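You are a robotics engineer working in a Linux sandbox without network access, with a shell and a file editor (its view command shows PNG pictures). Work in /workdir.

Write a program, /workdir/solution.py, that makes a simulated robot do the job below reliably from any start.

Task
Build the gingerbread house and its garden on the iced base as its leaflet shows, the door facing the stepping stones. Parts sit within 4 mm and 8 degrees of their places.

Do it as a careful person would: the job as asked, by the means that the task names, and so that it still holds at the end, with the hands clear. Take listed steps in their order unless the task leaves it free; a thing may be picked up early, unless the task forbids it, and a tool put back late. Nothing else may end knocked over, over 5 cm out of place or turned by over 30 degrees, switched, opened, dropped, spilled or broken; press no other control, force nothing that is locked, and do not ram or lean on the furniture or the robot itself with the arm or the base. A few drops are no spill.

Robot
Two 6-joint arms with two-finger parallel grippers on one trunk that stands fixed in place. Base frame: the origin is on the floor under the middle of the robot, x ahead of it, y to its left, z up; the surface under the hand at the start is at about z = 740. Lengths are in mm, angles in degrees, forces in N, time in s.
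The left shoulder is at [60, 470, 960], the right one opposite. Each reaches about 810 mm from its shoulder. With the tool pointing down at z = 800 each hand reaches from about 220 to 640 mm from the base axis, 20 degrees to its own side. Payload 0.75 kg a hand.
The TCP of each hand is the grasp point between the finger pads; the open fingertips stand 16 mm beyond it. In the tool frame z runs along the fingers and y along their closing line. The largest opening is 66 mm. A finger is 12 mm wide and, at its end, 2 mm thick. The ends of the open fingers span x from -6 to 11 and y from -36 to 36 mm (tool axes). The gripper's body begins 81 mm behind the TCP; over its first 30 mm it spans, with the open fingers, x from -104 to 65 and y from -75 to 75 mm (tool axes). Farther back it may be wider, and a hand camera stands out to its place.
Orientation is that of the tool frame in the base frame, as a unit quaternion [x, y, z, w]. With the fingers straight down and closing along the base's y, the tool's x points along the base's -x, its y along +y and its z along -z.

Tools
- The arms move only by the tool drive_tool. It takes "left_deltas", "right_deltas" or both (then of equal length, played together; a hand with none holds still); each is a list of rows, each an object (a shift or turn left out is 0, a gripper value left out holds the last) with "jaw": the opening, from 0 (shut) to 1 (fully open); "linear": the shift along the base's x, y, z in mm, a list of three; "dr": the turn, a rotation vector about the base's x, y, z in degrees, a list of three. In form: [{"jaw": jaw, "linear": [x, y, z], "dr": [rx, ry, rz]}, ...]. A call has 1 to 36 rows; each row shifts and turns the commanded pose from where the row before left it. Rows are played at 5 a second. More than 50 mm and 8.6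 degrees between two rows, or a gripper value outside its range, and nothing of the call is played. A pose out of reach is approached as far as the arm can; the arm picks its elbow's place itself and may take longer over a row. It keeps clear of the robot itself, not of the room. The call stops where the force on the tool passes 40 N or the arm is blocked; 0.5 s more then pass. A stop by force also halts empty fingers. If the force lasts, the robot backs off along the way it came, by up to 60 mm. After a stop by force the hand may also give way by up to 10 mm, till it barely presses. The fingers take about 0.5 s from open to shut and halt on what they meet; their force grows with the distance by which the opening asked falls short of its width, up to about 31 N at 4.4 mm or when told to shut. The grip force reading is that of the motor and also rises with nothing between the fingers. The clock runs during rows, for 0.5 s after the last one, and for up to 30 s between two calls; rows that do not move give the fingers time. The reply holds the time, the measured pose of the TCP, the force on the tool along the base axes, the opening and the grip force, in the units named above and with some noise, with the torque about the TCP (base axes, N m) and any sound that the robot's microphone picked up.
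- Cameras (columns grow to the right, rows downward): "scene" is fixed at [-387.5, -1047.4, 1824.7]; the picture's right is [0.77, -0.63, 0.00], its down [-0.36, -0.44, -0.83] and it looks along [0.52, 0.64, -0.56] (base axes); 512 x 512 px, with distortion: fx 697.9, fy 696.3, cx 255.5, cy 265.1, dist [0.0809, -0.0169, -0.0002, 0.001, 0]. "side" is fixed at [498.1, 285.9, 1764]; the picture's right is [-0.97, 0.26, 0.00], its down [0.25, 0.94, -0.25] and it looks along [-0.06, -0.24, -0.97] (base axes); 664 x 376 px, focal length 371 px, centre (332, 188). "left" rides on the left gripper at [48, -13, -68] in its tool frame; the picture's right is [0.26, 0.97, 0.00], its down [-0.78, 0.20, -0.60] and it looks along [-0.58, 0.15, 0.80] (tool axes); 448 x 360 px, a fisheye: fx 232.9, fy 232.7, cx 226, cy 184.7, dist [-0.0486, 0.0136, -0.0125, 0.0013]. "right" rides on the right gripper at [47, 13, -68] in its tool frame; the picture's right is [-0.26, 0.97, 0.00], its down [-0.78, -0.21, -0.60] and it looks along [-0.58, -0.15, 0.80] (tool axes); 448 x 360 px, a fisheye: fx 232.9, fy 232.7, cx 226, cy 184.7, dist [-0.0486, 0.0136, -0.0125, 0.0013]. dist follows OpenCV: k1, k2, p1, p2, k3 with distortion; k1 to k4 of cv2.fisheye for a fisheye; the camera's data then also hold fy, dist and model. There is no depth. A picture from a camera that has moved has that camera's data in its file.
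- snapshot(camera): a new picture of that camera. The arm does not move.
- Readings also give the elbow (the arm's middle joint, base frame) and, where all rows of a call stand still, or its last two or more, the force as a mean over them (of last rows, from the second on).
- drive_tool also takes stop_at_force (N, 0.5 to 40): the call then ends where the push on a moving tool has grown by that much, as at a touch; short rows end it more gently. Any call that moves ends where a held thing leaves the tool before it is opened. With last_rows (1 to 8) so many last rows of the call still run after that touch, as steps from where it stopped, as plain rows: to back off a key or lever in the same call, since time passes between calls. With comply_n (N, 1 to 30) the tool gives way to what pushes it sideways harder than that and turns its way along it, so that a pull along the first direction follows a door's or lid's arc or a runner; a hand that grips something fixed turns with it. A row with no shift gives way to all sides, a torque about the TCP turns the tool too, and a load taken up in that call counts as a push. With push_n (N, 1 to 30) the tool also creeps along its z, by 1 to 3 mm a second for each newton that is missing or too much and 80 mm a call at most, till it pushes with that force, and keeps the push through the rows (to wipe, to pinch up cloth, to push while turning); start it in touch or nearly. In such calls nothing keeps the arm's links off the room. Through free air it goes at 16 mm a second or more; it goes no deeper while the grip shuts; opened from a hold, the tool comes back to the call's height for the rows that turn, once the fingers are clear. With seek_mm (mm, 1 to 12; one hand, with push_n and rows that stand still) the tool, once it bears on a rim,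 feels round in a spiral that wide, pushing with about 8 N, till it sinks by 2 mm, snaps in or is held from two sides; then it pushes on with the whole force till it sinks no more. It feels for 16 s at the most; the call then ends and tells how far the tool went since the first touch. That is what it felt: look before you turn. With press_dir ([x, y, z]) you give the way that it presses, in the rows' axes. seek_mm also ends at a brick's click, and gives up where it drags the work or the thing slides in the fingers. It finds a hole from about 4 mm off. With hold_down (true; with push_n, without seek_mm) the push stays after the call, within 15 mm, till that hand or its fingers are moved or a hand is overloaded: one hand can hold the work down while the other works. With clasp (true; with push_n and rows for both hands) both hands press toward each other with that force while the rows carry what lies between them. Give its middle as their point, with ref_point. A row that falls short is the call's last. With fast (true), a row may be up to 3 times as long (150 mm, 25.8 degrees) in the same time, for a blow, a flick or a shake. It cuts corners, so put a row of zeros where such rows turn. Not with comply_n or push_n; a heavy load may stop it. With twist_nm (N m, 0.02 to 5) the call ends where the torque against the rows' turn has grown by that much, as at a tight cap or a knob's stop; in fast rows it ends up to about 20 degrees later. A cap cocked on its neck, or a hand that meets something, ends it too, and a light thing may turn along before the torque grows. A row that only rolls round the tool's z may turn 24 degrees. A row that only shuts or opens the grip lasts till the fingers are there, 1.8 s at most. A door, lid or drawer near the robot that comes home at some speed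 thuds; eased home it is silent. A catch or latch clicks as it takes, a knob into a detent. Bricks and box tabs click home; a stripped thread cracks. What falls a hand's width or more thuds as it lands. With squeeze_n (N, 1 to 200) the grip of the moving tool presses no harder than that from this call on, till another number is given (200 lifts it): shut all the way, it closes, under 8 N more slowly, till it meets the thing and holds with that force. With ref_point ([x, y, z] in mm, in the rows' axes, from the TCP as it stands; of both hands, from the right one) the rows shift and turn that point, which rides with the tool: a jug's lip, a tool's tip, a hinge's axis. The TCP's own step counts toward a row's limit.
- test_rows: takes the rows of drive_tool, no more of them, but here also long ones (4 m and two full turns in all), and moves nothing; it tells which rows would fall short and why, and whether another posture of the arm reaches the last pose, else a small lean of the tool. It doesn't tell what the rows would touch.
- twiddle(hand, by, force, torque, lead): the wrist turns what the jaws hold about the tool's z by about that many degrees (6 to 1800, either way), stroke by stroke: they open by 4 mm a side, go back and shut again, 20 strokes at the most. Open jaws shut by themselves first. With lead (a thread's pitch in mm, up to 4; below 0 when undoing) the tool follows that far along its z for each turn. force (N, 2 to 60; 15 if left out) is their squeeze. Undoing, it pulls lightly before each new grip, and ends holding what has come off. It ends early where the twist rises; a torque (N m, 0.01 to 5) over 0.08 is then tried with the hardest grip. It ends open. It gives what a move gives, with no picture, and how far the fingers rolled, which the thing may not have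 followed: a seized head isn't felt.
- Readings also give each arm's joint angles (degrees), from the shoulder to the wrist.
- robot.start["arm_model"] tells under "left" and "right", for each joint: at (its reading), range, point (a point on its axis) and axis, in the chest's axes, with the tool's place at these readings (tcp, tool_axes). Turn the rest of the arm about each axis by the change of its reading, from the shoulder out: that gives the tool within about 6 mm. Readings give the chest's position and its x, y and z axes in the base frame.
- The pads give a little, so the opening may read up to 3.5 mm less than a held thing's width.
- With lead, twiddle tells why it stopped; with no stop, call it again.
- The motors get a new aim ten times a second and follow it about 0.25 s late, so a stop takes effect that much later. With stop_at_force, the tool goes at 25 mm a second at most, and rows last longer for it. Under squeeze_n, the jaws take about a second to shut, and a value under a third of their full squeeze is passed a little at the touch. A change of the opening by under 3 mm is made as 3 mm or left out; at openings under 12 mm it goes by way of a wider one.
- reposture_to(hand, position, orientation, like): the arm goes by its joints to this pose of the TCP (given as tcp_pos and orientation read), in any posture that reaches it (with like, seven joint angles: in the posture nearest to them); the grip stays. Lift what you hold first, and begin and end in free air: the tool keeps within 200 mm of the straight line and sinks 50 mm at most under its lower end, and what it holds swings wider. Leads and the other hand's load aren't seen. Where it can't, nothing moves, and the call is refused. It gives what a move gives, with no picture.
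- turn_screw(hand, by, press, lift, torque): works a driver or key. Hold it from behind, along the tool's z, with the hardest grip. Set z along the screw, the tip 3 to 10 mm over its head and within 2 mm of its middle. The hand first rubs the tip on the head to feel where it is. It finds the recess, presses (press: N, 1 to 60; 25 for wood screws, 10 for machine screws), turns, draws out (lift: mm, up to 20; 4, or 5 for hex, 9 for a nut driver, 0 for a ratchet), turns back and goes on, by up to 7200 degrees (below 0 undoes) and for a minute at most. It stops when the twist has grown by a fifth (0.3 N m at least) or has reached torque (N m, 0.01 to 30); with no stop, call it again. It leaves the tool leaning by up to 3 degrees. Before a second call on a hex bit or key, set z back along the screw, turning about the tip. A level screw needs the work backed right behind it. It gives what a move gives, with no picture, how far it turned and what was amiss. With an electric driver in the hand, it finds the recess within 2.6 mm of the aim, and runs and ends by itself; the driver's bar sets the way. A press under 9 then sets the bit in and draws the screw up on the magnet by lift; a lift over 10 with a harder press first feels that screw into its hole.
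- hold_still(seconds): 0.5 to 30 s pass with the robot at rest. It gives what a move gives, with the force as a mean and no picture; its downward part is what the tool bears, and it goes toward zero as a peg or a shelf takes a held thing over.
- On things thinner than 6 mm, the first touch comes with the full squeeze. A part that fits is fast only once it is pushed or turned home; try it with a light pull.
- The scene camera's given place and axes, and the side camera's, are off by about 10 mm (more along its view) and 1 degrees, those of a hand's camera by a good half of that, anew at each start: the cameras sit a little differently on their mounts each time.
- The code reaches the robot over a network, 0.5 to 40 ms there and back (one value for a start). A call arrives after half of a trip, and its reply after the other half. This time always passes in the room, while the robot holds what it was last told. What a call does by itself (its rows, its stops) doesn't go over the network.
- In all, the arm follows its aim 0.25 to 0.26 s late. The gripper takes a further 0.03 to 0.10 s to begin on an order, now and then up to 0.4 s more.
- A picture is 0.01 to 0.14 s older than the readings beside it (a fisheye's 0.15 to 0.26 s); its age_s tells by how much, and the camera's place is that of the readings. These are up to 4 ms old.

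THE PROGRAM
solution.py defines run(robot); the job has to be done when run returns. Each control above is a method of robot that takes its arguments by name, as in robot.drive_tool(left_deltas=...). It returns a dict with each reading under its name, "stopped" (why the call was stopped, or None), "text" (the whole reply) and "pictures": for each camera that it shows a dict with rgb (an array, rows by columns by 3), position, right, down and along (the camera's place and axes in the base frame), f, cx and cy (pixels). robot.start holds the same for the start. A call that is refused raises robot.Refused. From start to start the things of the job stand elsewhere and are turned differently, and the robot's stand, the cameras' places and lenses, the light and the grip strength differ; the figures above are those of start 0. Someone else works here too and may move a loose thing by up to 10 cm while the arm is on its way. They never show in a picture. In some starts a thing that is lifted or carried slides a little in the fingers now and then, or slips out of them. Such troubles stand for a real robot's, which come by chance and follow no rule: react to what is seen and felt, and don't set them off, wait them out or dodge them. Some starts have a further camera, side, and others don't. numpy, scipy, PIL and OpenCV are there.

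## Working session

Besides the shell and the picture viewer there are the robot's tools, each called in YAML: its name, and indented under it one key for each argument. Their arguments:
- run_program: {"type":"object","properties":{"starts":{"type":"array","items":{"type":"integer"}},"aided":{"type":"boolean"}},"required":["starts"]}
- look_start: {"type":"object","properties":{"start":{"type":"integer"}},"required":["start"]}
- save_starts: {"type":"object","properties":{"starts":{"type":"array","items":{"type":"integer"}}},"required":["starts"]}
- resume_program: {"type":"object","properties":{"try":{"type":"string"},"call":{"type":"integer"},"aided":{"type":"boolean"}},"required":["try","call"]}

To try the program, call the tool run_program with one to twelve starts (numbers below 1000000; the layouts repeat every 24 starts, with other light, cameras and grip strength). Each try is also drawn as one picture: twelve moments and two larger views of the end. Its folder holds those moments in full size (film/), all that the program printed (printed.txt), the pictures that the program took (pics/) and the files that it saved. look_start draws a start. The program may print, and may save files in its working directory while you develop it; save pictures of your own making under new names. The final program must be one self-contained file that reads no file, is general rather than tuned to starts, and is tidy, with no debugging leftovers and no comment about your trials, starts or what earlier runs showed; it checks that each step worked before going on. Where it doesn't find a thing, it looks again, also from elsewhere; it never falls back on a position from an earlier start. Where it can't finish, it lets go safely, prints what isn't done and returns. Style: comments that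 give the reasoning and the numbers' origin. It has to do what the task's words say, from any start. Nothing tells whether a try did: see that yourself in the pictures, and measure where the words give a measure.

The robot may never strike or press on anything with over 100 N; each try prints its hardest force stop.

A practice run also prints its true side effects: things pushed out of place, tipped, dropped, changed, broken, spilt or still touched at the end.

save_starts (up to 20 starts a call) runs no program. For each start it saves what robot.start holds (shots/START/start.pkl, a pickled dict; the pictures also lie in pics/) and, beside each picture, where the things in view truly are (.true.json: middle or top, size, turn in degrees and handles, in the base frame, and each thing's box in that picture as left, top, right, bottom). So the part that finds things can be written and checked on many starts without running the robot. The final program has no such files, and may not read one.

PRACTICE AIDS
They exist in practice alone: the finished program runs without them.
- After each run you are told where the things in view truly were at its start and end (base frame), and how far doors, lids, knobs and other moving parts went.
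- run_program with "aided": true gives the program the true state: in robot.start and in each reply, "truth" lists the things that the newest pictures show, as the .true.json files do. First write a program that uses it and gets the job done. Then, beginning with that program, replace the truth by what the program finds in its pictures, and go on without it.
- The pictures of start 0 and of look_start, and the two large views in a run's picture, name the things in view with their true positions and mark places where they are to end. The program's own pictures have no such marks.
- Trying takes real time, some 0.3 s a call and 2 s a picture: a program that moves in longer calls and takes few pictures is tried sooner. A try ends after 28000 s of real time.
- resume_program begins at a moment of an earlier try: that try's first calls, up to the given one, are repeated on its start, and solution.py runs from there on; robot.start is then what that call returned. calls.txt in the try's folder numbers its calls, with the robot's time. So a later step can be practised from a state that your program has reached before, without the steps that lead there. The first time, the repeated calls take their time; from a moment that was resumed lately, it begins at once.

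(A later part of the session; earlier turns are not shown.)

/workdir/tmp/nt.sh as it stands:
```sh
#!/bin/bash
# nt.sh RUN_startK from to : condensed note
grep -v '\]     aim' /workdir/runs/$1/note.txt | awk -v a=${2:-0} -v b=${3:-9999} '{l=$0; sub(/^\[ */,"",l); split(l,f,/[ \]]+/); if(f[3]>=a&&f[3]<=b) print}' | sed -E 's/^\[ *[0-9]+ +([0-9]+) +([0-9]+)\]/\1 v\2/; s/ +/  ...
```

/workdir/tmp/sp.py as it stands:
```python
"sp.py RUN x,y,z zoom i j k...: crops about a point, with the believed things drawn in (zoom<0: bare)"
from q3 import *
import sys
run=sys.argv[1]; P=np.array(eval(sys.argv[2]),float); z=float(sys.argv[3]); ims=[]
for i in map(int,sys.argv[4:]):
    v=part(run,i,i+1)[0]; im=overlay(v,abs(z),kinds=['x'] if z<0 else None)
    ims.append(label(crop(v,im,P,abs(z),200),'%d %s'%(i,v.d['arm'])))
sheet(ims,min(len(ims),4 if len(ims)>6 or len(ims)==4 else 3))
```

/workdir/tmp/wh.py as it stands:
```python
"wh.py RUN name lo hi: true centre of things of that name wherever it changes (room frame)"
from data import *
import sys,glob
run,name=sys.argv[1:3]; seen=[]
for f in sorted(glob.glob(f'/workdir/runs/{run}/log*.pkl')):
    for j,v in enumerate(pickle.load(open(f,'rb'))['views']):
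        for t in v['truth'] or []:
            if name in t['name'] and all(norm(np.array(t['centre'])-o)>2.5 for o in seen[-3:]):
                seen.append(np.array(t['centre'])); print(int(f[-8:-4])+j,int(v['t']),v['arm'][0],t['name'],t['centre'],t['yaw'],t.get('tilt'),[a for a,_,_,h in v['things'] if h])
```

run_program:
  starts: [156,157,158,159,160,161,162,163,164]
  aided: true

```text
start 156: the program ran to its end; ended at 3242 s after 2289 calls; force stops 5, the hardest at 40 N; side effects: none; picture: runs/038_start156/film.png
truly, at the start (base frame, mm): iced base middle [566.0, 28.0, 749.0], turned -84.0 degrees; side wall middle [584.0, 294.0, 775.0], turned -89.0 degrees; footed tree half middle [501.0, 338.0, 779.0], turned -89.0 degrees; pointed tree half middle [503.0, 248.0, 782.0], turned -89.0 degrees; side wall middle [625.0, 295.0, 775.0], turned -89.0 degrees; footed tree half middle [543.0, 248.0, 779.0], turned -89.0 degrees; pointed tree half middle [542.0, 338.0, 782.0], turned -89.0 degrees; door gable middle [707.0, 296.0, 791.0], turned -89.0 degrees; window gable middle [666.0, 296.0, 791.0], turned -89.0 degrees; chocolate fence middle [459.0, 358.0, 764.0], turned -89.0 degrees; chocolate fence middle [461.0, 292.0, 764.0], turned -89.0 degrees; chocolate fence middle [462.0, 226.0, 764.0], turned -89.0 degrees; lollipop middle [259.0, -157.0, 747.0], turned 78.0 degrees; roof panel middle [596.0, -199.0, 755.0], turned 3.0 degrees; lollipop middle [391.0, 135.0, 747.0], turned -65.0 degrees; roof panel middle [706.0, -201.0, 755.0], turned -5.0 degrees
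truly, at the end (base frame, mm): iced base middle [359.0, -2.0, 749.0], turned -71.0 degrees; side wall middle [360.0, 80.0, 779.0], turned -161.0 degrees; footed tree half middle [443.0, -67.0, 782.0], turned 109.0 degrees; pointed tree half middle [444.0, -68.0, 795.0], turned 19.0 degrees; side wall middle [387.0, 0.0, 779.0], turned -161.0 degrees; footed tree half middle [372.0, -92.0, 782.0], turned -71.0 degrees; pointed tree half middle [372.0, -91.0, 795.0], turned 19.0 degrees; door gable middle [337.0, 27.0, 803.0], turned -71.0 degrees; window gable middle [412.0, 53.0, 803.0], turned 109.0 degrees; chocolate fence middle [313.0, -114.0, 768.0], turned 110.0 degrees; chocolate fence middle [293.0, -57.0, 768.0], turned -71.0 degrees; chocolate fence middle [252.0, 61.0, 768.0], turned 109.0 degrees; lollipop middle [281.0, 60.0, 776.0], turned 109.0 degrees; roof panel middle [386.0, 5.0, 832.0], turned -71.0 degrees; roof panel middle [361.0, 74.0, 832.0], turned 109.0 degrees; meringue stalk middle [329.0, -57.0, 766.0], turned 126.0 degrees
Looking again: the base is no longer where it was.
Looking again: no free place for the footed tree.
Looking again: the right hand has lost its load.
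The candy stick is not at its place.
The house and its garden are built.

start 157: the program ran to its end; ended at 2945 s after 2133 calls; force stops 0; side effects: none; picture: runs/038_start157/film.png
truly, at the start (base frame, mm): iced base middle [527.0, -49.0, 749.0], turned -179.0 degrees; side wall middle [532.0, 215.0, 775.0], turned -103.0 degrees; footed tree half middle [462.0, 277.0, 779.0], turned -103.0 degrees; pointed tree half middle [442.0, 189.0, 782.0], turned -103.0 degrees; side wall middle [572.0, 206.0, 775.0], turned -103.0 degrees; footed tree half middle [482.0, 180.0, 779.0], turned -103.0 degrees; pointed tree half middle [502.0, 268.0, 782.0], turned -103.0 degrees; door gable middle [652.0, 187.0, 791.0], turned -103.0 degrees; window gable middle [612.0, 196.0, 791.0], turned -103.0 degrees; chocolate fence middle [427.0, 306.0, 764.0], turned -103.0 degrees; chocolate fence middle [412.0, 242.0, 764.0], turned -103.0 degrees; chocolate fence middle [397.0, 177.0, 764.0], turned -103.0 degrees; lollipop middle [307.0, -306.0, 747.0], turned 15.0 degrees; roof panel middle [545.0, -286.0, 755.0], turned -16.0 degrees; lollipop middle [348.0, -72.0, 747.0], turned -28.0 degrees; roof panel middle [661.0, -316.0, 755.0], turned 4.0 degrees
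truly, at the end (base frame, mm): iced base middle [349.0, -23.0, 749.0], turned 179.0 degrees; side wall middle [342.0, -50.0, 779.0], turned -91.0 degrees; footed tree half middle [260.0, -4.0, 782.0], turned 179.0 degrees; pointed tree half middle [260.0, -5.0, 795.0], turned 90.0 degrees; side wall middle [426.0, -51.0, 779.0], turned -91.0 degrees; footed tree half middle [259.0, -78.0, 782.0], turned 0.0 degrees; pointed tree half middle [260.0, -79.0, 795.0], turned 90.0 degrees; door gable middle [384.0, -11.0, 803.0], turned -1.0 degrees; window gable middle [383.0, -91.0, 803.0], turned -1.0 degrees; chocolate fence middle [259.0, 59.0, 768.0], turned 179.0 degrees; chocolate fence middle [321.0, 58.0, 768.0], turned 179.0 degrees; chocolate fence middle [446.0, 57.0, 768.0], turned -1.0 degrees; lollipop middle [346.0, 30.0, 776.0], turned 44.0 degrees; roof panel middle [346.0, -49.0, 832.0], turned 179.0 degrees; lollipop middle [433.0, 29.0, 776.0], turned -46.0 degrees; roof panel middle [420.0, -52.0, 832.0], turned -1.0 degrees
The candy stick is not at its place.
Looking again: the pointed tree does not go in.
Looking again: the base is no longer where it was.
The house and its garden are built.

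start 158: the program ran to its end; ended at 2499 s after 1734 calls; force stops 0; side effects: none; picture: runs/038_start158/film.png
truly, at the start (base frame, mm): iced base middle [538.0, 37.0, 749.0], turned -93.0 degrees; side wall middle [492.0, 326.0, 775.0], turned -77.0 degrees; footed tree half middle [402.0, 351.0, 779.0], turned -77.0 degrees; pointed tree half middle [423.0, 263.0, 782.0], turned -77.0 degrees; side wall middle [532.0, 335.0, 775.0], turned -77.0 degrees; footed tree half middle [463.0, 272.0, 779.0], turned -77.0 degrees; pointed tree half middle [442.0, 360.0, 782.0], turned -77.0 degrees; door gable middle [612.0, 354.0, 791.0], turned -77.0 degrees; window gable middle [572.0, 345.0, 791.0], turned -77.0 degrees; chocolate fence middle [358.0, 361.0, 764.0], turned -77.0 degrees; chocolate fence middle [373.0, 297.0, 764.0], turned -77.0 degrees; chocolate fence middle [388.0, 233.0, 764.0], turned -77.0 degrees; lollipop middle [369.0, -248.0, 747.0], turned 159.0 degrees; roof panel middle [251.0, -91.0, 755.0], turned -173.0 degrees; lollipop middle [545.0, -181.0, 747.0], turned 95.0 degrees; roof panel middle [683.0, -274.0, 755.0], turned -152.0 degrees
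truly, at the end (base frame, mm): iced base middle [327.0, 34.0, 749.0], turned -97.0 degrees; side wall middle [364.0, 106.0, 779.0], turned -7.0 degrees; footed tree half middle [298.0, -53.0, 782.0], turned 83.0 degrees; pointed tree half middle [298.0, -54.0, 795.0], turned -6.0 degrees; side wall middle [354.0, 23.0, 779.0], turned -7.0 degrees; footed tree half middle [373.0, -62.0, 782.0], turned -97.0 degrees; pointed tree half middle [373.0, -64.0, 795.0], turned 173.0 degrees; door gable middle [319.0, 69.0, 803.0], turned -97.0 degrees; window gable middle [398.0, 59.0, 803.0], turned -97.0 degrees; chocolate fence middle [235.0, -47.0, 768.0], turned -97.0 degrees; chocolate fence middle [243.0, 14.0, 768.0], turned -97.0 degrees; chocolate fence middle [258.0, 137.0, 768.0], turned 83.0 degrees; lollipop middle [285.0, 127.0, 776.0], turned 128.0 degrees; roof panel middle [354.0, 27.0, 833.0], turned -97.0 degrees; lollipop middle [277.0, 39.0, 776.0], turned 100.0 degrees; roof panel middle [363.0, 101.0, 833.0], turned 83.0 degrees
Looking again: the base is no longer where it was.
The candy stick is not at its place.
The candy stick is not at its place.
The house and its garden are built.

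start 159: the program ran to its end; ended at 2315 s after 1644 calls; force stops 0; side effects: none; picture: runs/038_start159/film.png
truly, at the start (base frame, mm): iced base middle [531.0, -86.0, 749.0], turned 175.0 degrees; side wall middle [478.0, 223.0, 775.0], turned -84.0 degrees; footed tree half middle [392.0, 259.0, 779.0], turned -84.0 degrees; pointed tree half middle [401.0, 170.0, 782.0], turned -84.0 degrees; side wall middle [519.0, 227.0, 775.0], turned -84.0 degrees; footed tree half middle [442.0, 174.0, 779.0], turned -84.0 degrees; pointed tree half middle [433.0, 264.0, 782.0], turned -84.0 degrees; door gable middle [600.0, 236.0, 791.0], turned -84.0 degrees; window gable middle [560.0, 232.0, 791.0], turned -84.0 degrees; chocolate fence middle [349.0, 276.0, 764.0], turned -84.0 degrees; chocolate fence middle [356.0, 210.0, 764.0], turned -84.0 degrees; chocolate fence middle [363.0, 145.0, 764.0], turned -84.0 degrees; lollipop middle [292.0, -256.0, 747.0], turned 82.0 degrees; roof panel middle [589.0, -319.0, 755.0], turned 106.0 degrees; lollipop middle [215.0, -337.0, 747.0], turned 152.0 degrees; roof panel middle [758.0, -368.0, 755.0], turned 167.0 degrees
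truly, at the end (base frame, mm): iced base middle [361.0, -6.0, 749.0], turned 174.0 degrees; side wall middle [352.0, -33.0, 779.0], turned -96.0 degrees; footed tree half middle [266.0, -54.0, 782.0], turned -6.0 degrees; pointed tree half middle [275.0, 20.0, 795.0], turned -96.0 degrees; side wall middle [436.0, -42.0, 779.0], turned -96.0 degrees; footed tree half middle [274.0, 21.0, 782.0], turned -6.0 degrees; pointed tree half middle [267.0, -54.0, 795.0], turned 84.0 degrees; door gable middle [398.0, 2.0, 803.0], turned -7.0 degrees; window gable middle [389.0, -78.0, 803.0], turned -6.0 degrees; chocolate fence middle [277.0, 82.0, 768.0], turned 174.0 degrees; chocolate fence middle [340.0, 77.0, 768.0], turned -6.0 degrees; chocolate fence middle [464.0, 64.0, 768.0], turned 174.0 degrees; lollipop middle [449.0, 37.0, 776.0], turned 21.0 degrees; roof panel middle [357.0, -32.0, 832.0], turned 174.0 degrees; lollipop middle [366.0, 45.0, 776.0], turned 58.0 degrees; roof panel middle [430.0, -43.0, 832.0], turned -6.0 degrees
Looking again: the base is no longer where it was.
The wall is not at its place.
The candy stick is not at its place.
The house and its garden are built.

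start 160: the program ran to its end; ended at 2377 s after 1648 calls; force stops 1, the hardest at 40 N; side effects: none; picture: runs/038_start160/film.png
truly, at the start (base frame, mm): iced base middle [632.0, -109.0, 749.0], turned -96.0 degrees; side wall middle [566.0, 185.0, 775.0], turned -86.0 degrees; footed tree half middle [482.0, 224.0, 779.0], turned -86.0 degrees; pointed tree half middle [487.0, 135.0, 782.0], turned -86.0 degrees; side wall middle [607.0, 187.0, 775.0], turned -86.0 degrees; footed tree half middle [528.0, 137.0, 779.0], turned -86.0 degrees; pointed tree half middle [523.0, 227.0, 782.0], turned -86.0 degrees; door gable middle [689.0, 192.0, 791.0], turned -86.0 degrees; window gable middle [648.0, 190.0, 791.0], turned -86.0 degrees; chocolate fence middle [439.0, 243.0, 764.0], turned -86.0 degrees; chocolate fence middle [444.0, 177.0, 764.0], turned -86.0 degrees; chocolate fence middle [448.0, 111.0, 764.0], turned -86.0 degrees; lollipop middle [308.0, -168.0, 747.0], turned -97.0 degrees; roof panel middle [610.0, -433.0, 755.0], turned 89.0 degrees; lollipop middle [425.0, -163.0, 747.0], turned 28.0 degrees; roof panel middle [770.0, -415.0, 755.0], turned 165.0 degrees
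truly, at the end (base frame, mm): iced base middle [337.0, -88.0, 749.0], turned -98.0 degrees; side wall middle [364.0, -99.0, 779.0], turned -8.0 degrees; footed tree half middle [308.0, -175.0, 782.0], turned 82.0 degrees; pointed tree half middle [309.0, -175.0, 795.0], turned -8.0 degrees; side wall middle [375.0, -16.0, 779.0], turned -8.0 degrees; footed tree half middle [382.0, -184.0, 782.0], turned -98.0 degrees; pointed tree half middle [382.0, -185.0, 795.0], turned 173.0 degrees; door gable middle [330.0, -53.0, 803.0], turned -98.0 degrees; window gable middle [409.0, -64.0, 803.0], turned -98.0 degrees; chocolate fence middle [245.0, -169.0, 768.0], turned 82.0 degrees; chocolate fence middle [270.0, 16.0, 768.0], turned 82.0 degrees; chocolate fence middle [253.0, -107.0, 768.0], turned -97.0 degrees; lollipop middle [297.0, 2.0, 776.0], turned 133.0 degrees; roof panel middle [364.0, -95.0, 832.0], turned -98.0 degrees; lollipop middle [285.0, -81.0, 776.0], turned 5.0 degrees; roof panel middle [376.0, -22.0, 832.0], turned 82.0 degrees
Looking again: the wall is no longer where it was.
The candy stick is not at its place.
The house and its garden are built.

start 161: the program ran to its end; ended at 1341 s after 894 calls; force stops 0; side effects: none; picture: runs/038_start161/film.png
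truly, at the start (base frame, mm): iced base middle [537.0, 42.0, 749.0], turned -89.0 degrees; side wall middle [507.0, 317.0, 775.0], turned -88.0 degrees; footed tree half middle [423.0, 358.0, 779.0], turned -88.0 degrees; pointed tree half middle [427.0, 268.0, 782.0], turned -88.0 degrees; side wall middle [548.0, 318.0, 775.0], turned -88.0 degrees; footed tree half middle [468.0, 270.0, 779.0], turned -88.0 degrees; pointed tree half middle [464.0, 360.0, 782.0], turned -88.0 degrees; door gable middle [630.0, 322.0, 791.0], turned -88.0 degrees; window gable middle [589.0, 320.0, 791.0], turned -88.0 degrees; chocolate fence middle [382.0, 377.0, 764.0], turned -88.0 degrees; chocolate fence middle [384.0, 311.0, 764.0], turned -88.0 degrees; chocolate fence middle [387.0, 245.0, 764.0], turned -88.0 degrees; lollipop middle [345.0, -9.0, 747.0], turned 55.0 degrees; roof panel middle [549.0, -207.0, 755.0], turned 18.0 degrees; lollipop middle [674.0, -70.0, 747.0], turned 19.0 degrees; roof panel middle [658.0, -200.0, 755.0], turned 0.0 degrees
truly, at the end (base frame, mm): iced base middle [355.0, 5.0, 749.0], turned -97.0 degrees; side wall middle [393.0, 78.0, 779.0], turned -8.0 degrees; footed tree half middle [423.0, 358.0, 779.0], turned -88.0 degrees; pointed tree half middle [427.0, 268.0, 782.0], turned -88.0 degrees; side wall middle [382.0, -6.0, 779.0], turned -8.0 degrees; footed tree half middle [468.0, 270.0, 779.0], turned -88.0 degrees; pointed tree half middle [464.0, 360.0, 782.0], turned -88.0 degrees; door gable middle [348.0, 41.0, 803.0], turned -97.0 degrees; window gable middle [428.0, 29.0, 803.0], turned -97.0 degrees; chocolate fence middle [382.0, 377.0, 764.0], turned -88.0 degrees; chocolate fence middle [384.0, 311.0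, 764.0], turned -88.0 degrees; chocolate fence middle [387.0, 245.0, 764.0], turned -88.0 degrees; lollipop middle [282.0, -181.0, 747.0], turned 97.0 degrees; roof panel middle [383.0, -2.0, 832.0], turned -98.0 degrees; lollipop middle [674.0, -70.0, 747.0], turned 19.0 degrees; roof panel middle [401.0, 88.0, 823.0], turned 117.0 degrees
The roof is not at its place.
Looking again: no roof can be found.
Looking again: no roof can be found.
Looking again: no roof can be found.
Looking again: no roof can be found.

start 162: the program ran to its end; ended at 2910 s after 2061 calls; force stops 0; side effects: none; picture: runs/038_start162/film.png
truly, at the start (base frame, mm): iced base middle [535.0, -165.0, 749.0], turned -90.0 degrees; side wall middle [517.0, 110.0, 775.0], turned -88.0 degrees; footed tree half middle [433.0, 152.0, 779.0], turned -88.0 degrees; pointed tree half middle [437.0, 62.0, 782.0], turned -88.0 degrees; side wall middle [558.0, 112.0, 775.0], turned -88.0 degrees; footed tree half middle [478.0, 64.0, 779.0], turned -88.0 degrees; pointed tree half middle [474.0, 153.0, 782.0], turned -88.0 degrees; door gable middle [640.0, 116.0, 791.0], turned -88.0 degrees; window gable middle [599.0, 114.0, 791.0], turned -88.0 degrees; chocolate fence middle [391.0, 171.0, 764.0], turned -88.0 degrees; chocolate fence middle [394.0, 105.0, 764.0], turned -88.0 degrees; chocolate fence middle [397.0, 39.0, 764.0], turned -88.0 degrees; lollipop middle [666.0, -254.0, 748.0], turned 133.0 degrees; roof panel middle [319.0, -243.0, 755.0], turned -55.0 degrees; lollipop middle [362.0, -71.0, 747.0], turned 159.0 degrees; roof panel middle [586.0, -468.0, 755.0], turned 51.0 degrees
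truly, at the end (base frame, mm): iced base middle [524.0, -168.0, 749.0], turned -90.0 degrees; side wall middle [552.0, -92.0, 779.0], turned 180.0 degrees; footed tree half middle [506.0, -258.0, 782.0], turned -90.0 degrees; pointed tree half middle [582.0, -258.0, 795.0], turned 180.0 degrees; side wall middle [551.0, -176.0, 779.0], turned 179.0 degrees; footed tree half middle [581.0, -259.0, 782.0], turned -90.0 degrees; pointed tree half middle [507.0, -256.0, 795.0], turned 180.0 degrees; door gable middle [511.0, -134.0, 803.0], turned -91.0 degrees; window gable middle [591.0, -134.0, 803.0], turned -91.0 degrees; chocolate fence middle [442.0, -260.0, 768.0], turned -91.0 degrees; chocolate fence middle [443.0, -197.0, 768.0], turned -92.0 degrees; chocolate fence middle [444.0, -71.0, 768.0], turned 90.0 degrees; lollipop middle [474.0, -170.0, 776.0], turned 90.0 degrees; roof panel middle [548.0, -171.0, 833.0], turned -91.0 degrees; lollipop middle [473.0, -80.0, 776.0], turned 90.0 degrees; roof panel middle [552.0, -97.0, 833.0], turned 90.0 degrees
The candy stick is not at its place.
Looking again: the base is no longer where it was.
Looking again: the base is no longer where it was.
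The house and its garden are built.

start 163: the program ran to its end; ended at 2392 s after 1678 calls; force stops 0; side effects: none; picture: runs/038_start163/film.png
truly, at the start (base frame, mm): iced base middle [536.0, -48.0, 749.0], turned -90.0 degrees; side wall middle [497.0, 226.0, 775.0], turned -88.0 degrees; footed tree half middle [413.0, 269.0, 779.0], turned -88.0 degrees; pointed tree half middle [416.0, 179.0, 782.0], turned -88.0 degrees; side wall middle [538.0, 227.0, 775.0], turned -88.0 degrees; footed tree half middle [457.0, 180.0, 779.0], turned -88.0 degrees; pointed tree half middle [454.0, 270.0, 782.0], turned -88.0 degrees; door gable middle [620.0, 230.0, 791.0], turned -88.0 degrees; window gable middle [579.0, 228.0, 791.0], turned -88.0 degrees; chocolate fence middle [372.0, 289.0, 764.0], turned -88.0 degrees; chocolate fence middle [374.0, 223.0, 764.0], turned -88.0 degrees; chocolate fence middle [375.0, 157.0, 764.0], turned -88.0 degrees; lollipop middle [339.0, -2.0, 747.0], turned 7.0 degrees; roof panel middle [217.0, -300.0, 755.0], turned 176.0 degrees; lollipop middle [392.0, -105.0, 747.0], turned -109.0 degrees; roof panel middle [764.0, -339.0, 755.0], turned -47.0 degrees
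truly, at the end (base frame, mm): iced base middle [332.0, -29.0, 749.0], turned -92.0 degrees; side wall middle [362.0, 47.0, 779.0], turned -2.0 degrees; footed tree half middle [311.0, -118.0, 782.0], turned -92.0 degrees; pointed tree half middle [311.0, -118.0, 795.0], turned -2.0 degrees; side wall middle [360.0, -37.0, 779.0], turned -2.0 degrees; footed tree half middle [387.0, -120.0, 782.0], turned -92.0 degrees; pointed tree half middle [388.0, -119.0, 795.0], turned 178.0 degrees; door gable middle [322.0, 6.0, 803.0], turned -92.0 degrees; window gable middle [402.0, 4.0, 803.0], turned -92.0 degrees; chocolate fence middle [250.0, -56.0, 768.0], turned 88.0 degrees; chocolate fence middle [254.0, 68.0, 768.0], turned 88.0 degrees; chocolate fence middle [247.0, -117.0, 768.0], turned -92.0 degrees; lollipop middle [280.0, -29.0, 776.0], turned 131.0 degrees; roof panel middle [360.0, -32.0, 832.0], turned -92.0 degrees; lollipop middle [284.0, 56.0, 776.0], turned 133.0 degrees; roof panel middle [363.0, 42.0, 832.0], turned 88.0 degrees
Looking again: the right hand has lost its load.
The candy stick is not at its place.
The house and its garden are built.

start 164: the program ran to its end; ended at 1877 s after 1360 calls; force stops 0; side effects: none; picture: runs/038_start164/film.png
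truly, at the start (base frame, mm): iced base middle [538.0, -41.0, 749.0], turned -3.0 degrees; side wall middle [509.0, 231.0, 775.0], turned -87.0 degrees; footed tree half middle [424.0, 272.0, 779.0], turned -87.0 degrees; pointed tree half middle [429.0, 182.0, 782.0], turned -87.0 degrees; side wall middle [550.0, 233.0, 775.0], turned -87.0 degrees; footed tree half middle [470.0, 184.0, 779.0], turned -87.0 degrees; pointed tree half middle [465.0, 274.0, 782.0], turned -87.0 degrees; door gable middle [631.0, 238.0, 791.0], turned -87.0 degrees; window gable middle [591.0, 236.0, 791.0], turned -87.0 degrees; chocolate fence middle [382.0, 290.0, 764.0], turned -87.0 degrees; chocolate fence middle [386.0, 225.0, 764.0], turned -87.0 degrees; chocolate fence middle [389.0, 159.0, 764.0], turned -87.0 degrees; lollipop middle [445.0, -438.0, 747.0], turned -68.0 degrees; roof panel middle [528.0, -313.0, 755.0], turned -9.0 degrees; lollipop middle [482.0, -183.0, 747.0], turned 65.0 degrees; roof panel middle [638.0, -279.0, 755.0], turned -7.0 degrees
truly, at the end (base frame, mm): iced base middle [364.0, -7.0, 749.0], turned -3.0 degrees; side wall middle [289.0, 26.0, 779.0], turned -93.0 degrees; footed tree half middle [453.0, -31.0, 782.0], turned -3.0 degrees; pointed tree half middle [458.0, 45.0, 795.0], turned -93.0 degrees; side wall middle [372.0, 21.0, 779.0], turned -93.0 degrees; footed tree half middle [457.0, 45.0, 782.0], turned -3.0 degrees; pointed tree half middle [453.0, -31.0, 795.0], turned 87.0 degrees; door gable middle [329.0, -17.0, 803.0], turned -3.0 degrees; window gable middle [333.0, 64.0, 803.0], turned -3.0 degrees; chocolate fence middle [388.0, -89.0, 768.0], turned 175.0 degrees; chocolate fence middle [263.0, -82.0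, 768.0], turned 177.0 degrees; chocolate fence middle [451.0, -93.0, 768.0], turned 177.0 degrees; lollipop middle [278.0, -53.0, 776.0], turned -124.0 degrees; roof panel middle [368.0, 21.0, 832.0], turned -3.0 degrees; lollipop middle [365.0, -59.0, 776.0], turned 131.0 degrees; roof panel middle [294.0, 26.0, 832.0], turned 177.0 degrees
The candy stick is not at its place.
The house and its garden are built.
```

```bash
cd /workdir; for k in 156 157 158 159 160 161 162 163 164; do echo == $k; grep -h "offset\|slide\|verify.*candy\|TROUBLE\|STOP\|UNSEATED\|Traceback\|end;" runs/038_start$k/note.txt | cut -c1-175; done
```

```text
== 156
[   0    0   0] offset 6
[ 525  288  39] drag TROUBLE the base is no longer where it was [('drag', 2594)]
[ 919  538  64] STOP stopped in row 1 (left hand): the force on the tool passed its limit at 40 N (the readings are from after the stop); the commanded pose is now the measure
[1058  624  74] step TROUBLE no free place for the footed tree [('step', 2875), ('arrange', 2758), ('haul', 2768), ('plan_put_down', 2137)]
[2748 1565 230] STOP stopped in row 6 (right hand): the held thing left the tool; the commanded pose is now the measured one
[2749 1566 230] step TROUBLE the right hand has lost its load [('step', 2877), ('build_in', 2836), ('seat', 2525), ('travel', 1283), ('follow', 1091), ('play', 1070), ('check_
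[3155 1793 269] verify UNSEATED candy stick [380.  42. 851.]m0.83 n180 [ 4.6  2.7 -1.1 -0.2  0.8 -0. ]
[3373 1925 287] slide candy stick [375.  40. 858.]
[3380 1929 288] verify SEATED candy stick [375.  40. 858.]m0.80 n133 [-1.6  0.8 -0.6 -0.2  0.6 -0.2]
[6323 3081 479] STOP stopped in row 1 (left hand): the force on the tool passed its limit at 40 N (the readings are from after the stop); the commanded pose is now the measure
[6359 3103 482] STOP stopped in row 1 (left hand): the force on the tool passed its limit at 40 N (the readings are from after the stop); the commanded pose is now the measure
[6397 3126 485] STOP stopped in row 1 (left hand): the force on the tool passed its limit at 40 N (the readings are from after the stop); the commanded pose is now the measure
[6476 3173 492] verify SEATED candy stick [376.  40. 858.]m0.76 n286 [ 0.  -0.  -0.3 -0.1  0.2 -0.1]
[6504 3191 493] STOP stopped in row 1 (left hand): the force on the tool passed its limit at 40 N (the readings are from after the stop); the commanded pose is now the measure
[6587 3242 498] end; waited 6203 cpu 327 calls 2289 rss 431
== 157
[   0    0   0] offset -9
[1841 1022 159] verify UNSEATED candy stick [389. -41. 853.]m0.75 n236 [-1.  10.8 -1.1  1.   0.2 -0.6]
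[2043 1146 177] slide candy stick [388. -49. 858.]
[2049 1150 178] verify SEATED candy stick [388. -50. 858.]m0.80 n136 [-1.2 -0.1 -0.3 -0.4 -0.1 -0.4]
[3980 1831 326] step TROUBLE the pointed tree does not go in [('step', 2877), ('build_in', 2836), ('seat', 2554)]
[4178 1909 339] verify SEATED candy stick [388. -50. 858.]m0.74 n333 [-1.6 -0.7  0.7 -0.3 -0.1 -0.5]
[4543 2054 355] sight_base TROUBLE the base is no longer where it was [('sight_base', 2440)]
[4739 2137 368] verify SEATED candy stick [387. -50. 858.]m0.72 n358 [-1.8 -0.6  0.8 -0.1  0.  -0.4]
[6559 2895 511] verify SEATED candy stick [389. -50. 858.]m0.58 n247 [-1.4 -0.   0.3  0.  -0.   0. ]
[6646 2945 516] end; waited 6209 cpu 355 calls 2133 rss 432
== 158
[   0    0   0] offset 12
[ 566  306  40] drag TROUBLE the base is no longer where it was [('drag', 2594)]
[1982 1119 173] verify UNSEATED candy stick [375.  65. 852.]m0.75 n182 [ 0.   0.1  0.   0.1  0.  -0. ]
[2176 1254 190] slide candy stick [366.  66. 858.]
[2181 1257 191] verify SEATED candy stick [364.  65. 858.]m0.73 n138 [ 1.7  1.6 -0.6  0.   0.2  0. ]
[4867 2337 382] verify UNSEATED candy stick [368.  65. 853.]m0.77 n260 [ 4.8 -1.4  0.1 -0.  -0.4  0. ]
[5052 2443 397] slide candy stick [364.  66. 858.]
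[5058 2446 398] verify SEATED candy stick [364.  66. 858.]m0.76 n135 [-1.2 -0.4 -0.4  0.   0.2  0. ]
[5094 2466 401] verify SEATED candy stick [364.  66. 858.]m0.75 n255 [-1.   0.1  0.2  0.   0.1  0. ]
[5155 2499 404] end; waited 4785 cpu 288 calls 1734 rss 432
== 159
[   0    0   0] offset 6
[ 412  210  30] drag TROUBLE the base is no longer where it was [('drag', 2594)]
[ 946  505  88] verify UNSEATED wall [446. -45. 776.]m0.81 n194 [ -1.1   0.4  -0.7 -13.7   0.3   0.1]
[2011 1122 195] verify UNSEATED candy stick [394. -47. 851.]m0.76 n240 [ 1.6 -6.7 -1.   0.  -0.   0.3]
[2209 1254 215] slide candy stick [393. -40. 857.]
[2218 1260 216] verify SEATED candy stick [394. -40. 857.]m0.75 n138 [ 1.6 -0.7 -0.1  0.2  0.  -0. ]
[4665 2238 398] verify SEATED candy stick [393. -40. 857.]m0.68 n276 [ 1.5 -0.5 -0.1  0.2  0.1  0. ]
[4797 2315 405] end; waited 4389 cpu 321 calls 1644 rss 435
== 160
[   0    0   0] offset -5
[1046  575  74] inspect TROUBLE the wall is no longer where it was [('inspect', 2725)]
[2057 1161 176] verify UNSEATED candy stick [360. -59. 851.]m0.79 n218 [-5.2  0.4 -0.2  0.1 -0.  -0.5]
[2230 1274 191] slide candy stick [365. -59. 857.]
[2235 1277 192] verify SEATED candy stick [365. -59. 857.]m0.79 n125 [-0.3 -0.9 -0.6  0.1  0.  -0.1]
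[4754 2290 361] STOP stopped in row 1 (left hand): the force on the tool passed its limit at 40 N (the readings are from after the stop); the commanded pose is now the measure
[4861 2348 369] verify SEATED candy stick [365. -59. 857.]m0.80 n177 [ 0.  -1.1 -0.4 -0.   0.   0. ]
[4910 2377 371] end; waited 4545 cpu 280 calls 1648 rss 440
== 161
[   0    0   0] offset -9
[1429  786 124] verify UNSEATED roof [412.  87. 829.]m0.19 n470 [-0.1 -0.1 -0.2  0.4  0.1 -0.2]
[1557  877 140] sight_base TROUBLE the base is no longer where it was [('sight_base', 2440)]
[1564  882 141] sight_base TROUBLE the base is no longer where it was [('sight_base', 2440)]
[1572  885 142] sight_base TROUBLE the base is no longer where it was [('sight_base', 2440)]
[1644  920 146] step TROUBLE no roof can be found [('step', 2877), ('build_in', 2855)]
[1871 1064 168] step TROUBLE no roof can be found [('step', 2877), ('build_in', 2855)]
[2065 1182 186] step TROUBLE no roof can be found [('step', 2877), ('build_in', 2855)]
[2292 1327 209] step TROUBLE no roof can be found [('step', 2877), ('build_in', 2855)]
[2292 1327 209] Traceback (most recent call last):
[2308 1341 210] end; waited 1978 cpu 242 calls 894 rss 431
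== 162
[   0    0   0] offset 6
[1695  932 149] verify UNSEATED candy stick [ 555. -140.  853.]m0.74 n240 [ 5.6  0.9  0.5  0.2  0.8 -1.7]
[1856 1045 165] slide candy stick [ 549. -141.  858.]
[1863 1050 166] verify SEATED candy stick [ 550. -140.  858.]m0.70 n131 [-1.6 -0.2 -0.8 -0.  -0.3  0.2]
[4439 2164 351] sight_base TROUBLE the base is no longer where it was [('sight_base', 2440)]
[4587 2232 362] verify SEATED candy stick [ 549. -140.  858.]m0.63 n258 [-2.1 -0.6  0.4  0.   0.4  0.2]
[5280 2449 419] sight_base TROUBLE the base is no longer where it was [('sight_base', 2440)]
[5480 2542 435] verify SEATED candy stick [ 549. -139.  858.]m0.66 n216 [-1.2 -1.8  0.3  0.  -0.5  0.1]
[6168 2852 480] verify SEATED candy stick [ 549. -139.  858.]m0.67 n334 [-1.9 -2.2  0.   0.   0.1  0.8]
[6262 2910 487] end; waited 5843 cpu 338 calls 2061 rss 451
== 163
[   0    0   0] offset -5
[1493  844 124] STOP stopped in row 5 (right hand): the held thing left the tool; the commanded pose is now the measured one
[1494  845 124] put_down TROUBLE the right hand has lost its load [('put_down', 2398), ('travel', 1283), ('follow', 1091), ('play', 1070), ('check_load', 1035)]
[1993 1129 174] verify UNSEATED candy stick [357.   7. 851.]m0.59 n219 [ 0.  -0.1  0.1  0.3 -0.1 -0. ]
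[2158 1245 191] slide candy stick [361.   5. 857.]
[2162 1248 192] verify SEATED candy stick [362.   5. 857.]m0.83 n135 [ 0.1  1.4 -0.5  0.  -0.3  0.7]
[4914 2378 385] verify SEATED candy stick [361.   6. 857.]m0.73 n279 [-0.6  0.8 -0.1 -0.   0.2  0.4]
[4934 2392 385] end; waited 4557 cpu 291 calls 1678 rss 438
== 164
[   0    0   0] offset 12
[1435  789 129] verify UNSEATED candy stick [329.  35. 853.]m0.72 n245 [-0.3 11.3 -0.1  0.3  0.2  0.1]
[1603  910 145] slide candy stick [330.  23. 858.]
[1609  916 146] verify SEATED candy stick [329.  23. 858.]m0.84 n135 [-1.  -0.1 -0.1 -0.  -0.1  0.5]
[3791 1853 325] verify SEATED candy stick [329.  23. 858.]m0.78 n249 [-0.4 -0.1  0.5 -0.2  0.   0.3]
[3831 1877 326] end; waited 3554 cpu 195 calls 1360 rss 435
```

View /workdir/runs/038_start158/film.png

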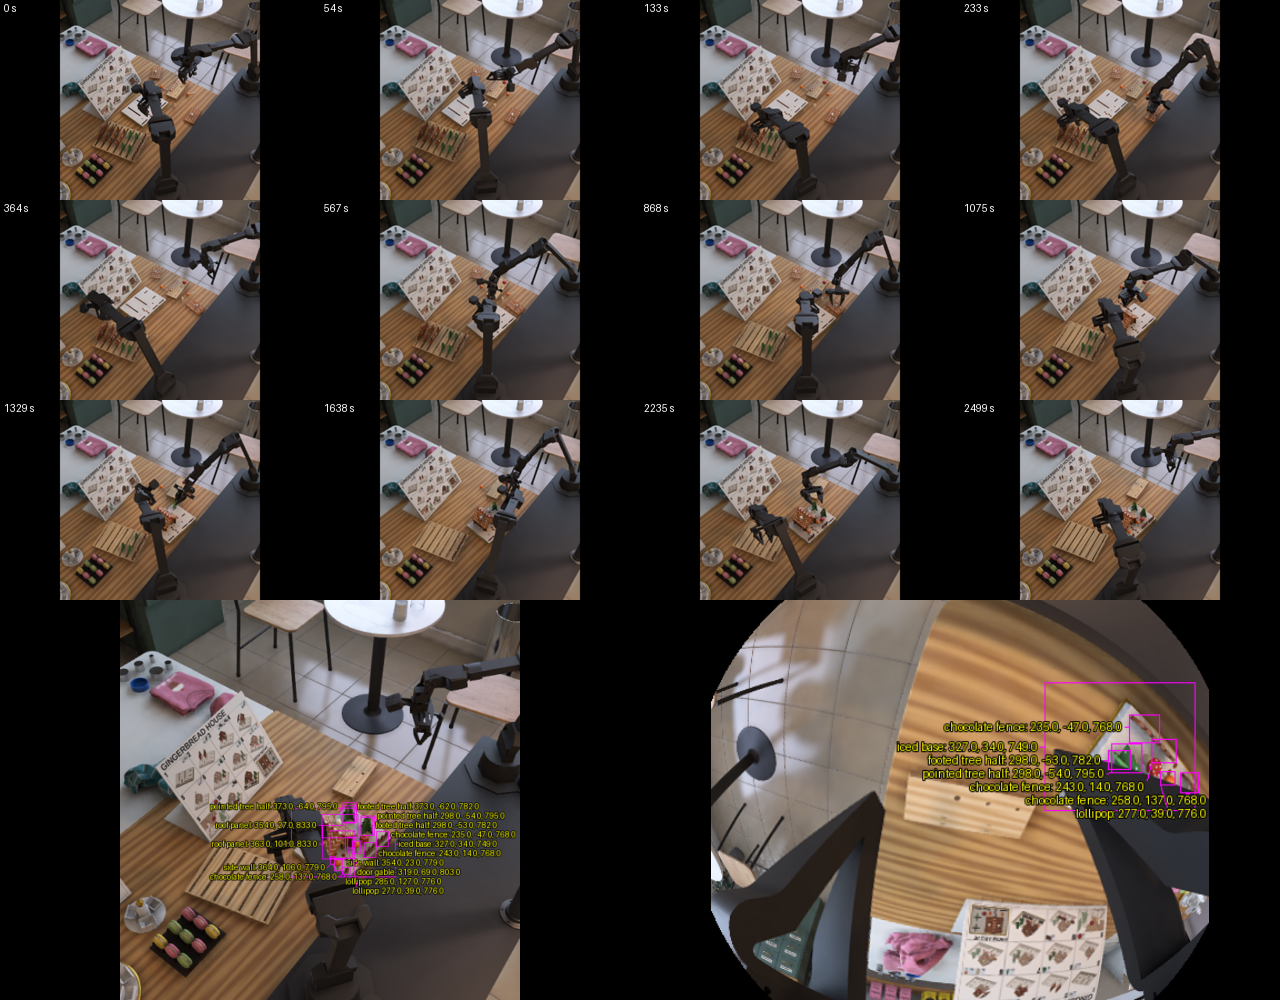

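```bash
cd /workdir/tmp; W=150 bash nt.sh 038_start161 100 146; python3 wh.py 038_start161 roof; python3 sp.py 038_start161 400,70,830 -1.5 112 113 114 115 116 117 118 119 120 121 122 123
```

```text
632 v101 verify SEATED door gable [352 39 803]m0.62 n226 [-0.3 -0.7 0.6 -0.3 -0.1 0.3]
640 v102 inspect roof [550 -212 756]m0.97 n237 [-0.4 -0.9 0.7 -0.5 -0.3 -0.2]
646 v103 pregrasp m0.87 n213 [0 1 0.6 0.3 -0.2 -0.1]
656 v103 closed 17.7/19 force 5.1 [0.2 1 -0.4 -0.2 -0 -0.2]
659 v104 gauge v1 try0 m0.68 n152 [-1.5 -0.3 2.6 0.3 -1.1 0.2] 
659 v104 pick True roof [550 -210 777] right tilt 20 gap 17.7 slack 29
672 v105 gauge v1 try0 m0.61 n149 [-0.1 -0.7 -0.8 -1.7 -0.2 -0.9] 
683 v107 gauge v2 try0 m0.52 n180 [0.2 0.2 -0.2 -0 0 -0.2] 
683 v107 lower roof right tilt 24 slack 34
691 v109 gauge v2 try0 m0.53 n206 [0.3 0.1 -0.3 -1.1 -1.3 -0.2] AT [1 1.3 0.8 1.8 -0.8 0.7]
700 v111 verify SEATED roof [386 -4 834]m0.83 n272 [0.7 -1.9 -0.3 -0.4 -0.1 -0.9]
705 v112 inspect roof [659 -207 757]m0.96 n232 [-0.3 -1 0.8 0.1 -0 -0.1]
712 v113 pregrasp m0.67 n82 [1.7 -0.5 0.8 0.5 0.6 0.1]
723 v113 closed 17.4/19 force 6.0 [-0.3 -0.1 -0 0.2 0.2 0.3]
726 v114 gauge v1 try0 m0.50 n30 [0.2 -0.5 0.7 -1.4 1.3 -2.1] 
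726 v114 pick True roof [660 -209 775] right tilt 53 gap 17.4 slack 13
737 v115 gauge v1 try0 m0.62 n29 [-0.6 -0 0.9 0.8 -0.9 1.2] 
751 v117 sight_base m0.85 n206 [0.6 -0 0.1] | m0.61 n51 [-0.1 -0.3 0.1] | m0.91 n158 [-0 0.1 0.2]
751 v117 gauge v2 try0 m0.66 n242 [4 -0.4 -0.4 -0.6 0.2 2.1] 
751 v117 lower roof right tilt 18 slack 16
758 v119 gauge v2 try0 m0.68 n241 [0.2 0.3 0.4 -0.1 -0.6 -0.3] AT [1.1 0 0.5 -0.3 -0.7 0.2]
786 v124 verify UNSEATED roof [412 87 829]m0.19 n470 [-0.1 -0.1 -0.2 0.4 0.1 -0.2]
838 v134 follow base [359 1 749]m0.93 n771 [-0.3 1.3 -0 0 -0 -0.1]
838 v134 follow rack [514 314 747]m0.87 n770 [0.7 -2 -0.2 0 -0 -0.2]
838 v134 follow block [420 -247 749]m0.68 n1443 [-0.2 -0.7 -0.3 0 0 -0.1]
860 v138 verify SEATED roof [386 -4 834]m0.81 n523 [0.2 -1.6 -0 -0.1 0.3 -0.8]
868 v139 verify SEATED door gable [352 38 803]m0.54 n237 [0 -0.7 0.2 -0.2 0.2 0.3]
877 v140 sight_base TROUBLE the base is no longer where it was [('sight_base', 2440)]
882 v141 sight_base TROUBLE the base is no longer where it was [('sight_base', 2440)]
885 v142 sight_base TROUBLE the base is no longer where it was [('sight_base', 2440)]
885 v142 verify SEATED window gable [431 27 803]m0.22 n128 [5.3 0.4 0.7 0.5 -0.4 -0.2]
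901 v144 sight_base m0.73 n95 [-0.4 -0.7 0.1] | m0.67 n104 [-0.1 0.1 0.2]
908 v145 verify SEATED wall [398 75 779]m0.25 n168 [0 -0 0 -0.1 -0 -0.1]
920 v146 verify SEATED wall [385 -8 779]m0.45 n84 [-0.2 -0.4 -0.6 -3.8 -0.9 0.5]
920 v146 review done
920 v146 take_stock missing ['roof']
920 v146 step TROUBLE no roof can be found [('step', 2877), ('build_in', 2855)]
0 21 l roof panel [549.0, -207.0, 755.0] 18.0 0 []
0 21 l roof panel [658.0, -200.0, 755.0] 0.0 0 []
103 659 r roof panel [548.0, -206.0, 778.0] 18.0 0 ['roof']
104 671 r roof panel [381.0, 0.0, 864.0] -97.0 41 ['roof']
105 682 r roof panel [382.0, -1.0, 852.0] -99.0 41 ['roof']
105 682 r roof panel [658.0, -200.0, 755.0] 0.0 0 ['roof']
107 690 r roof panel [383.0, -1.0, 833.0] -98.0 40 ['roof']
113 725 r roof panel [657.0, -201.0, 774.0] 0.0 0 ['roof']
114 736 r roof panel [389.0, 71.0, 890.0] 80.0 38 ['roof']
115 750 r roof panel [390.0, 70.0, 849.0] 82.0 39 ['roof']
116 750 l roof panel [383.0, -2.0, 832.0] -98.0 40 ['roof']
117 757 r roof panel [391.0, 76.0, 835.0] 83.0 39 ['roof']
119 764 r roof panel [401.0, 88.0, 823.0] 117.0 38 []
```

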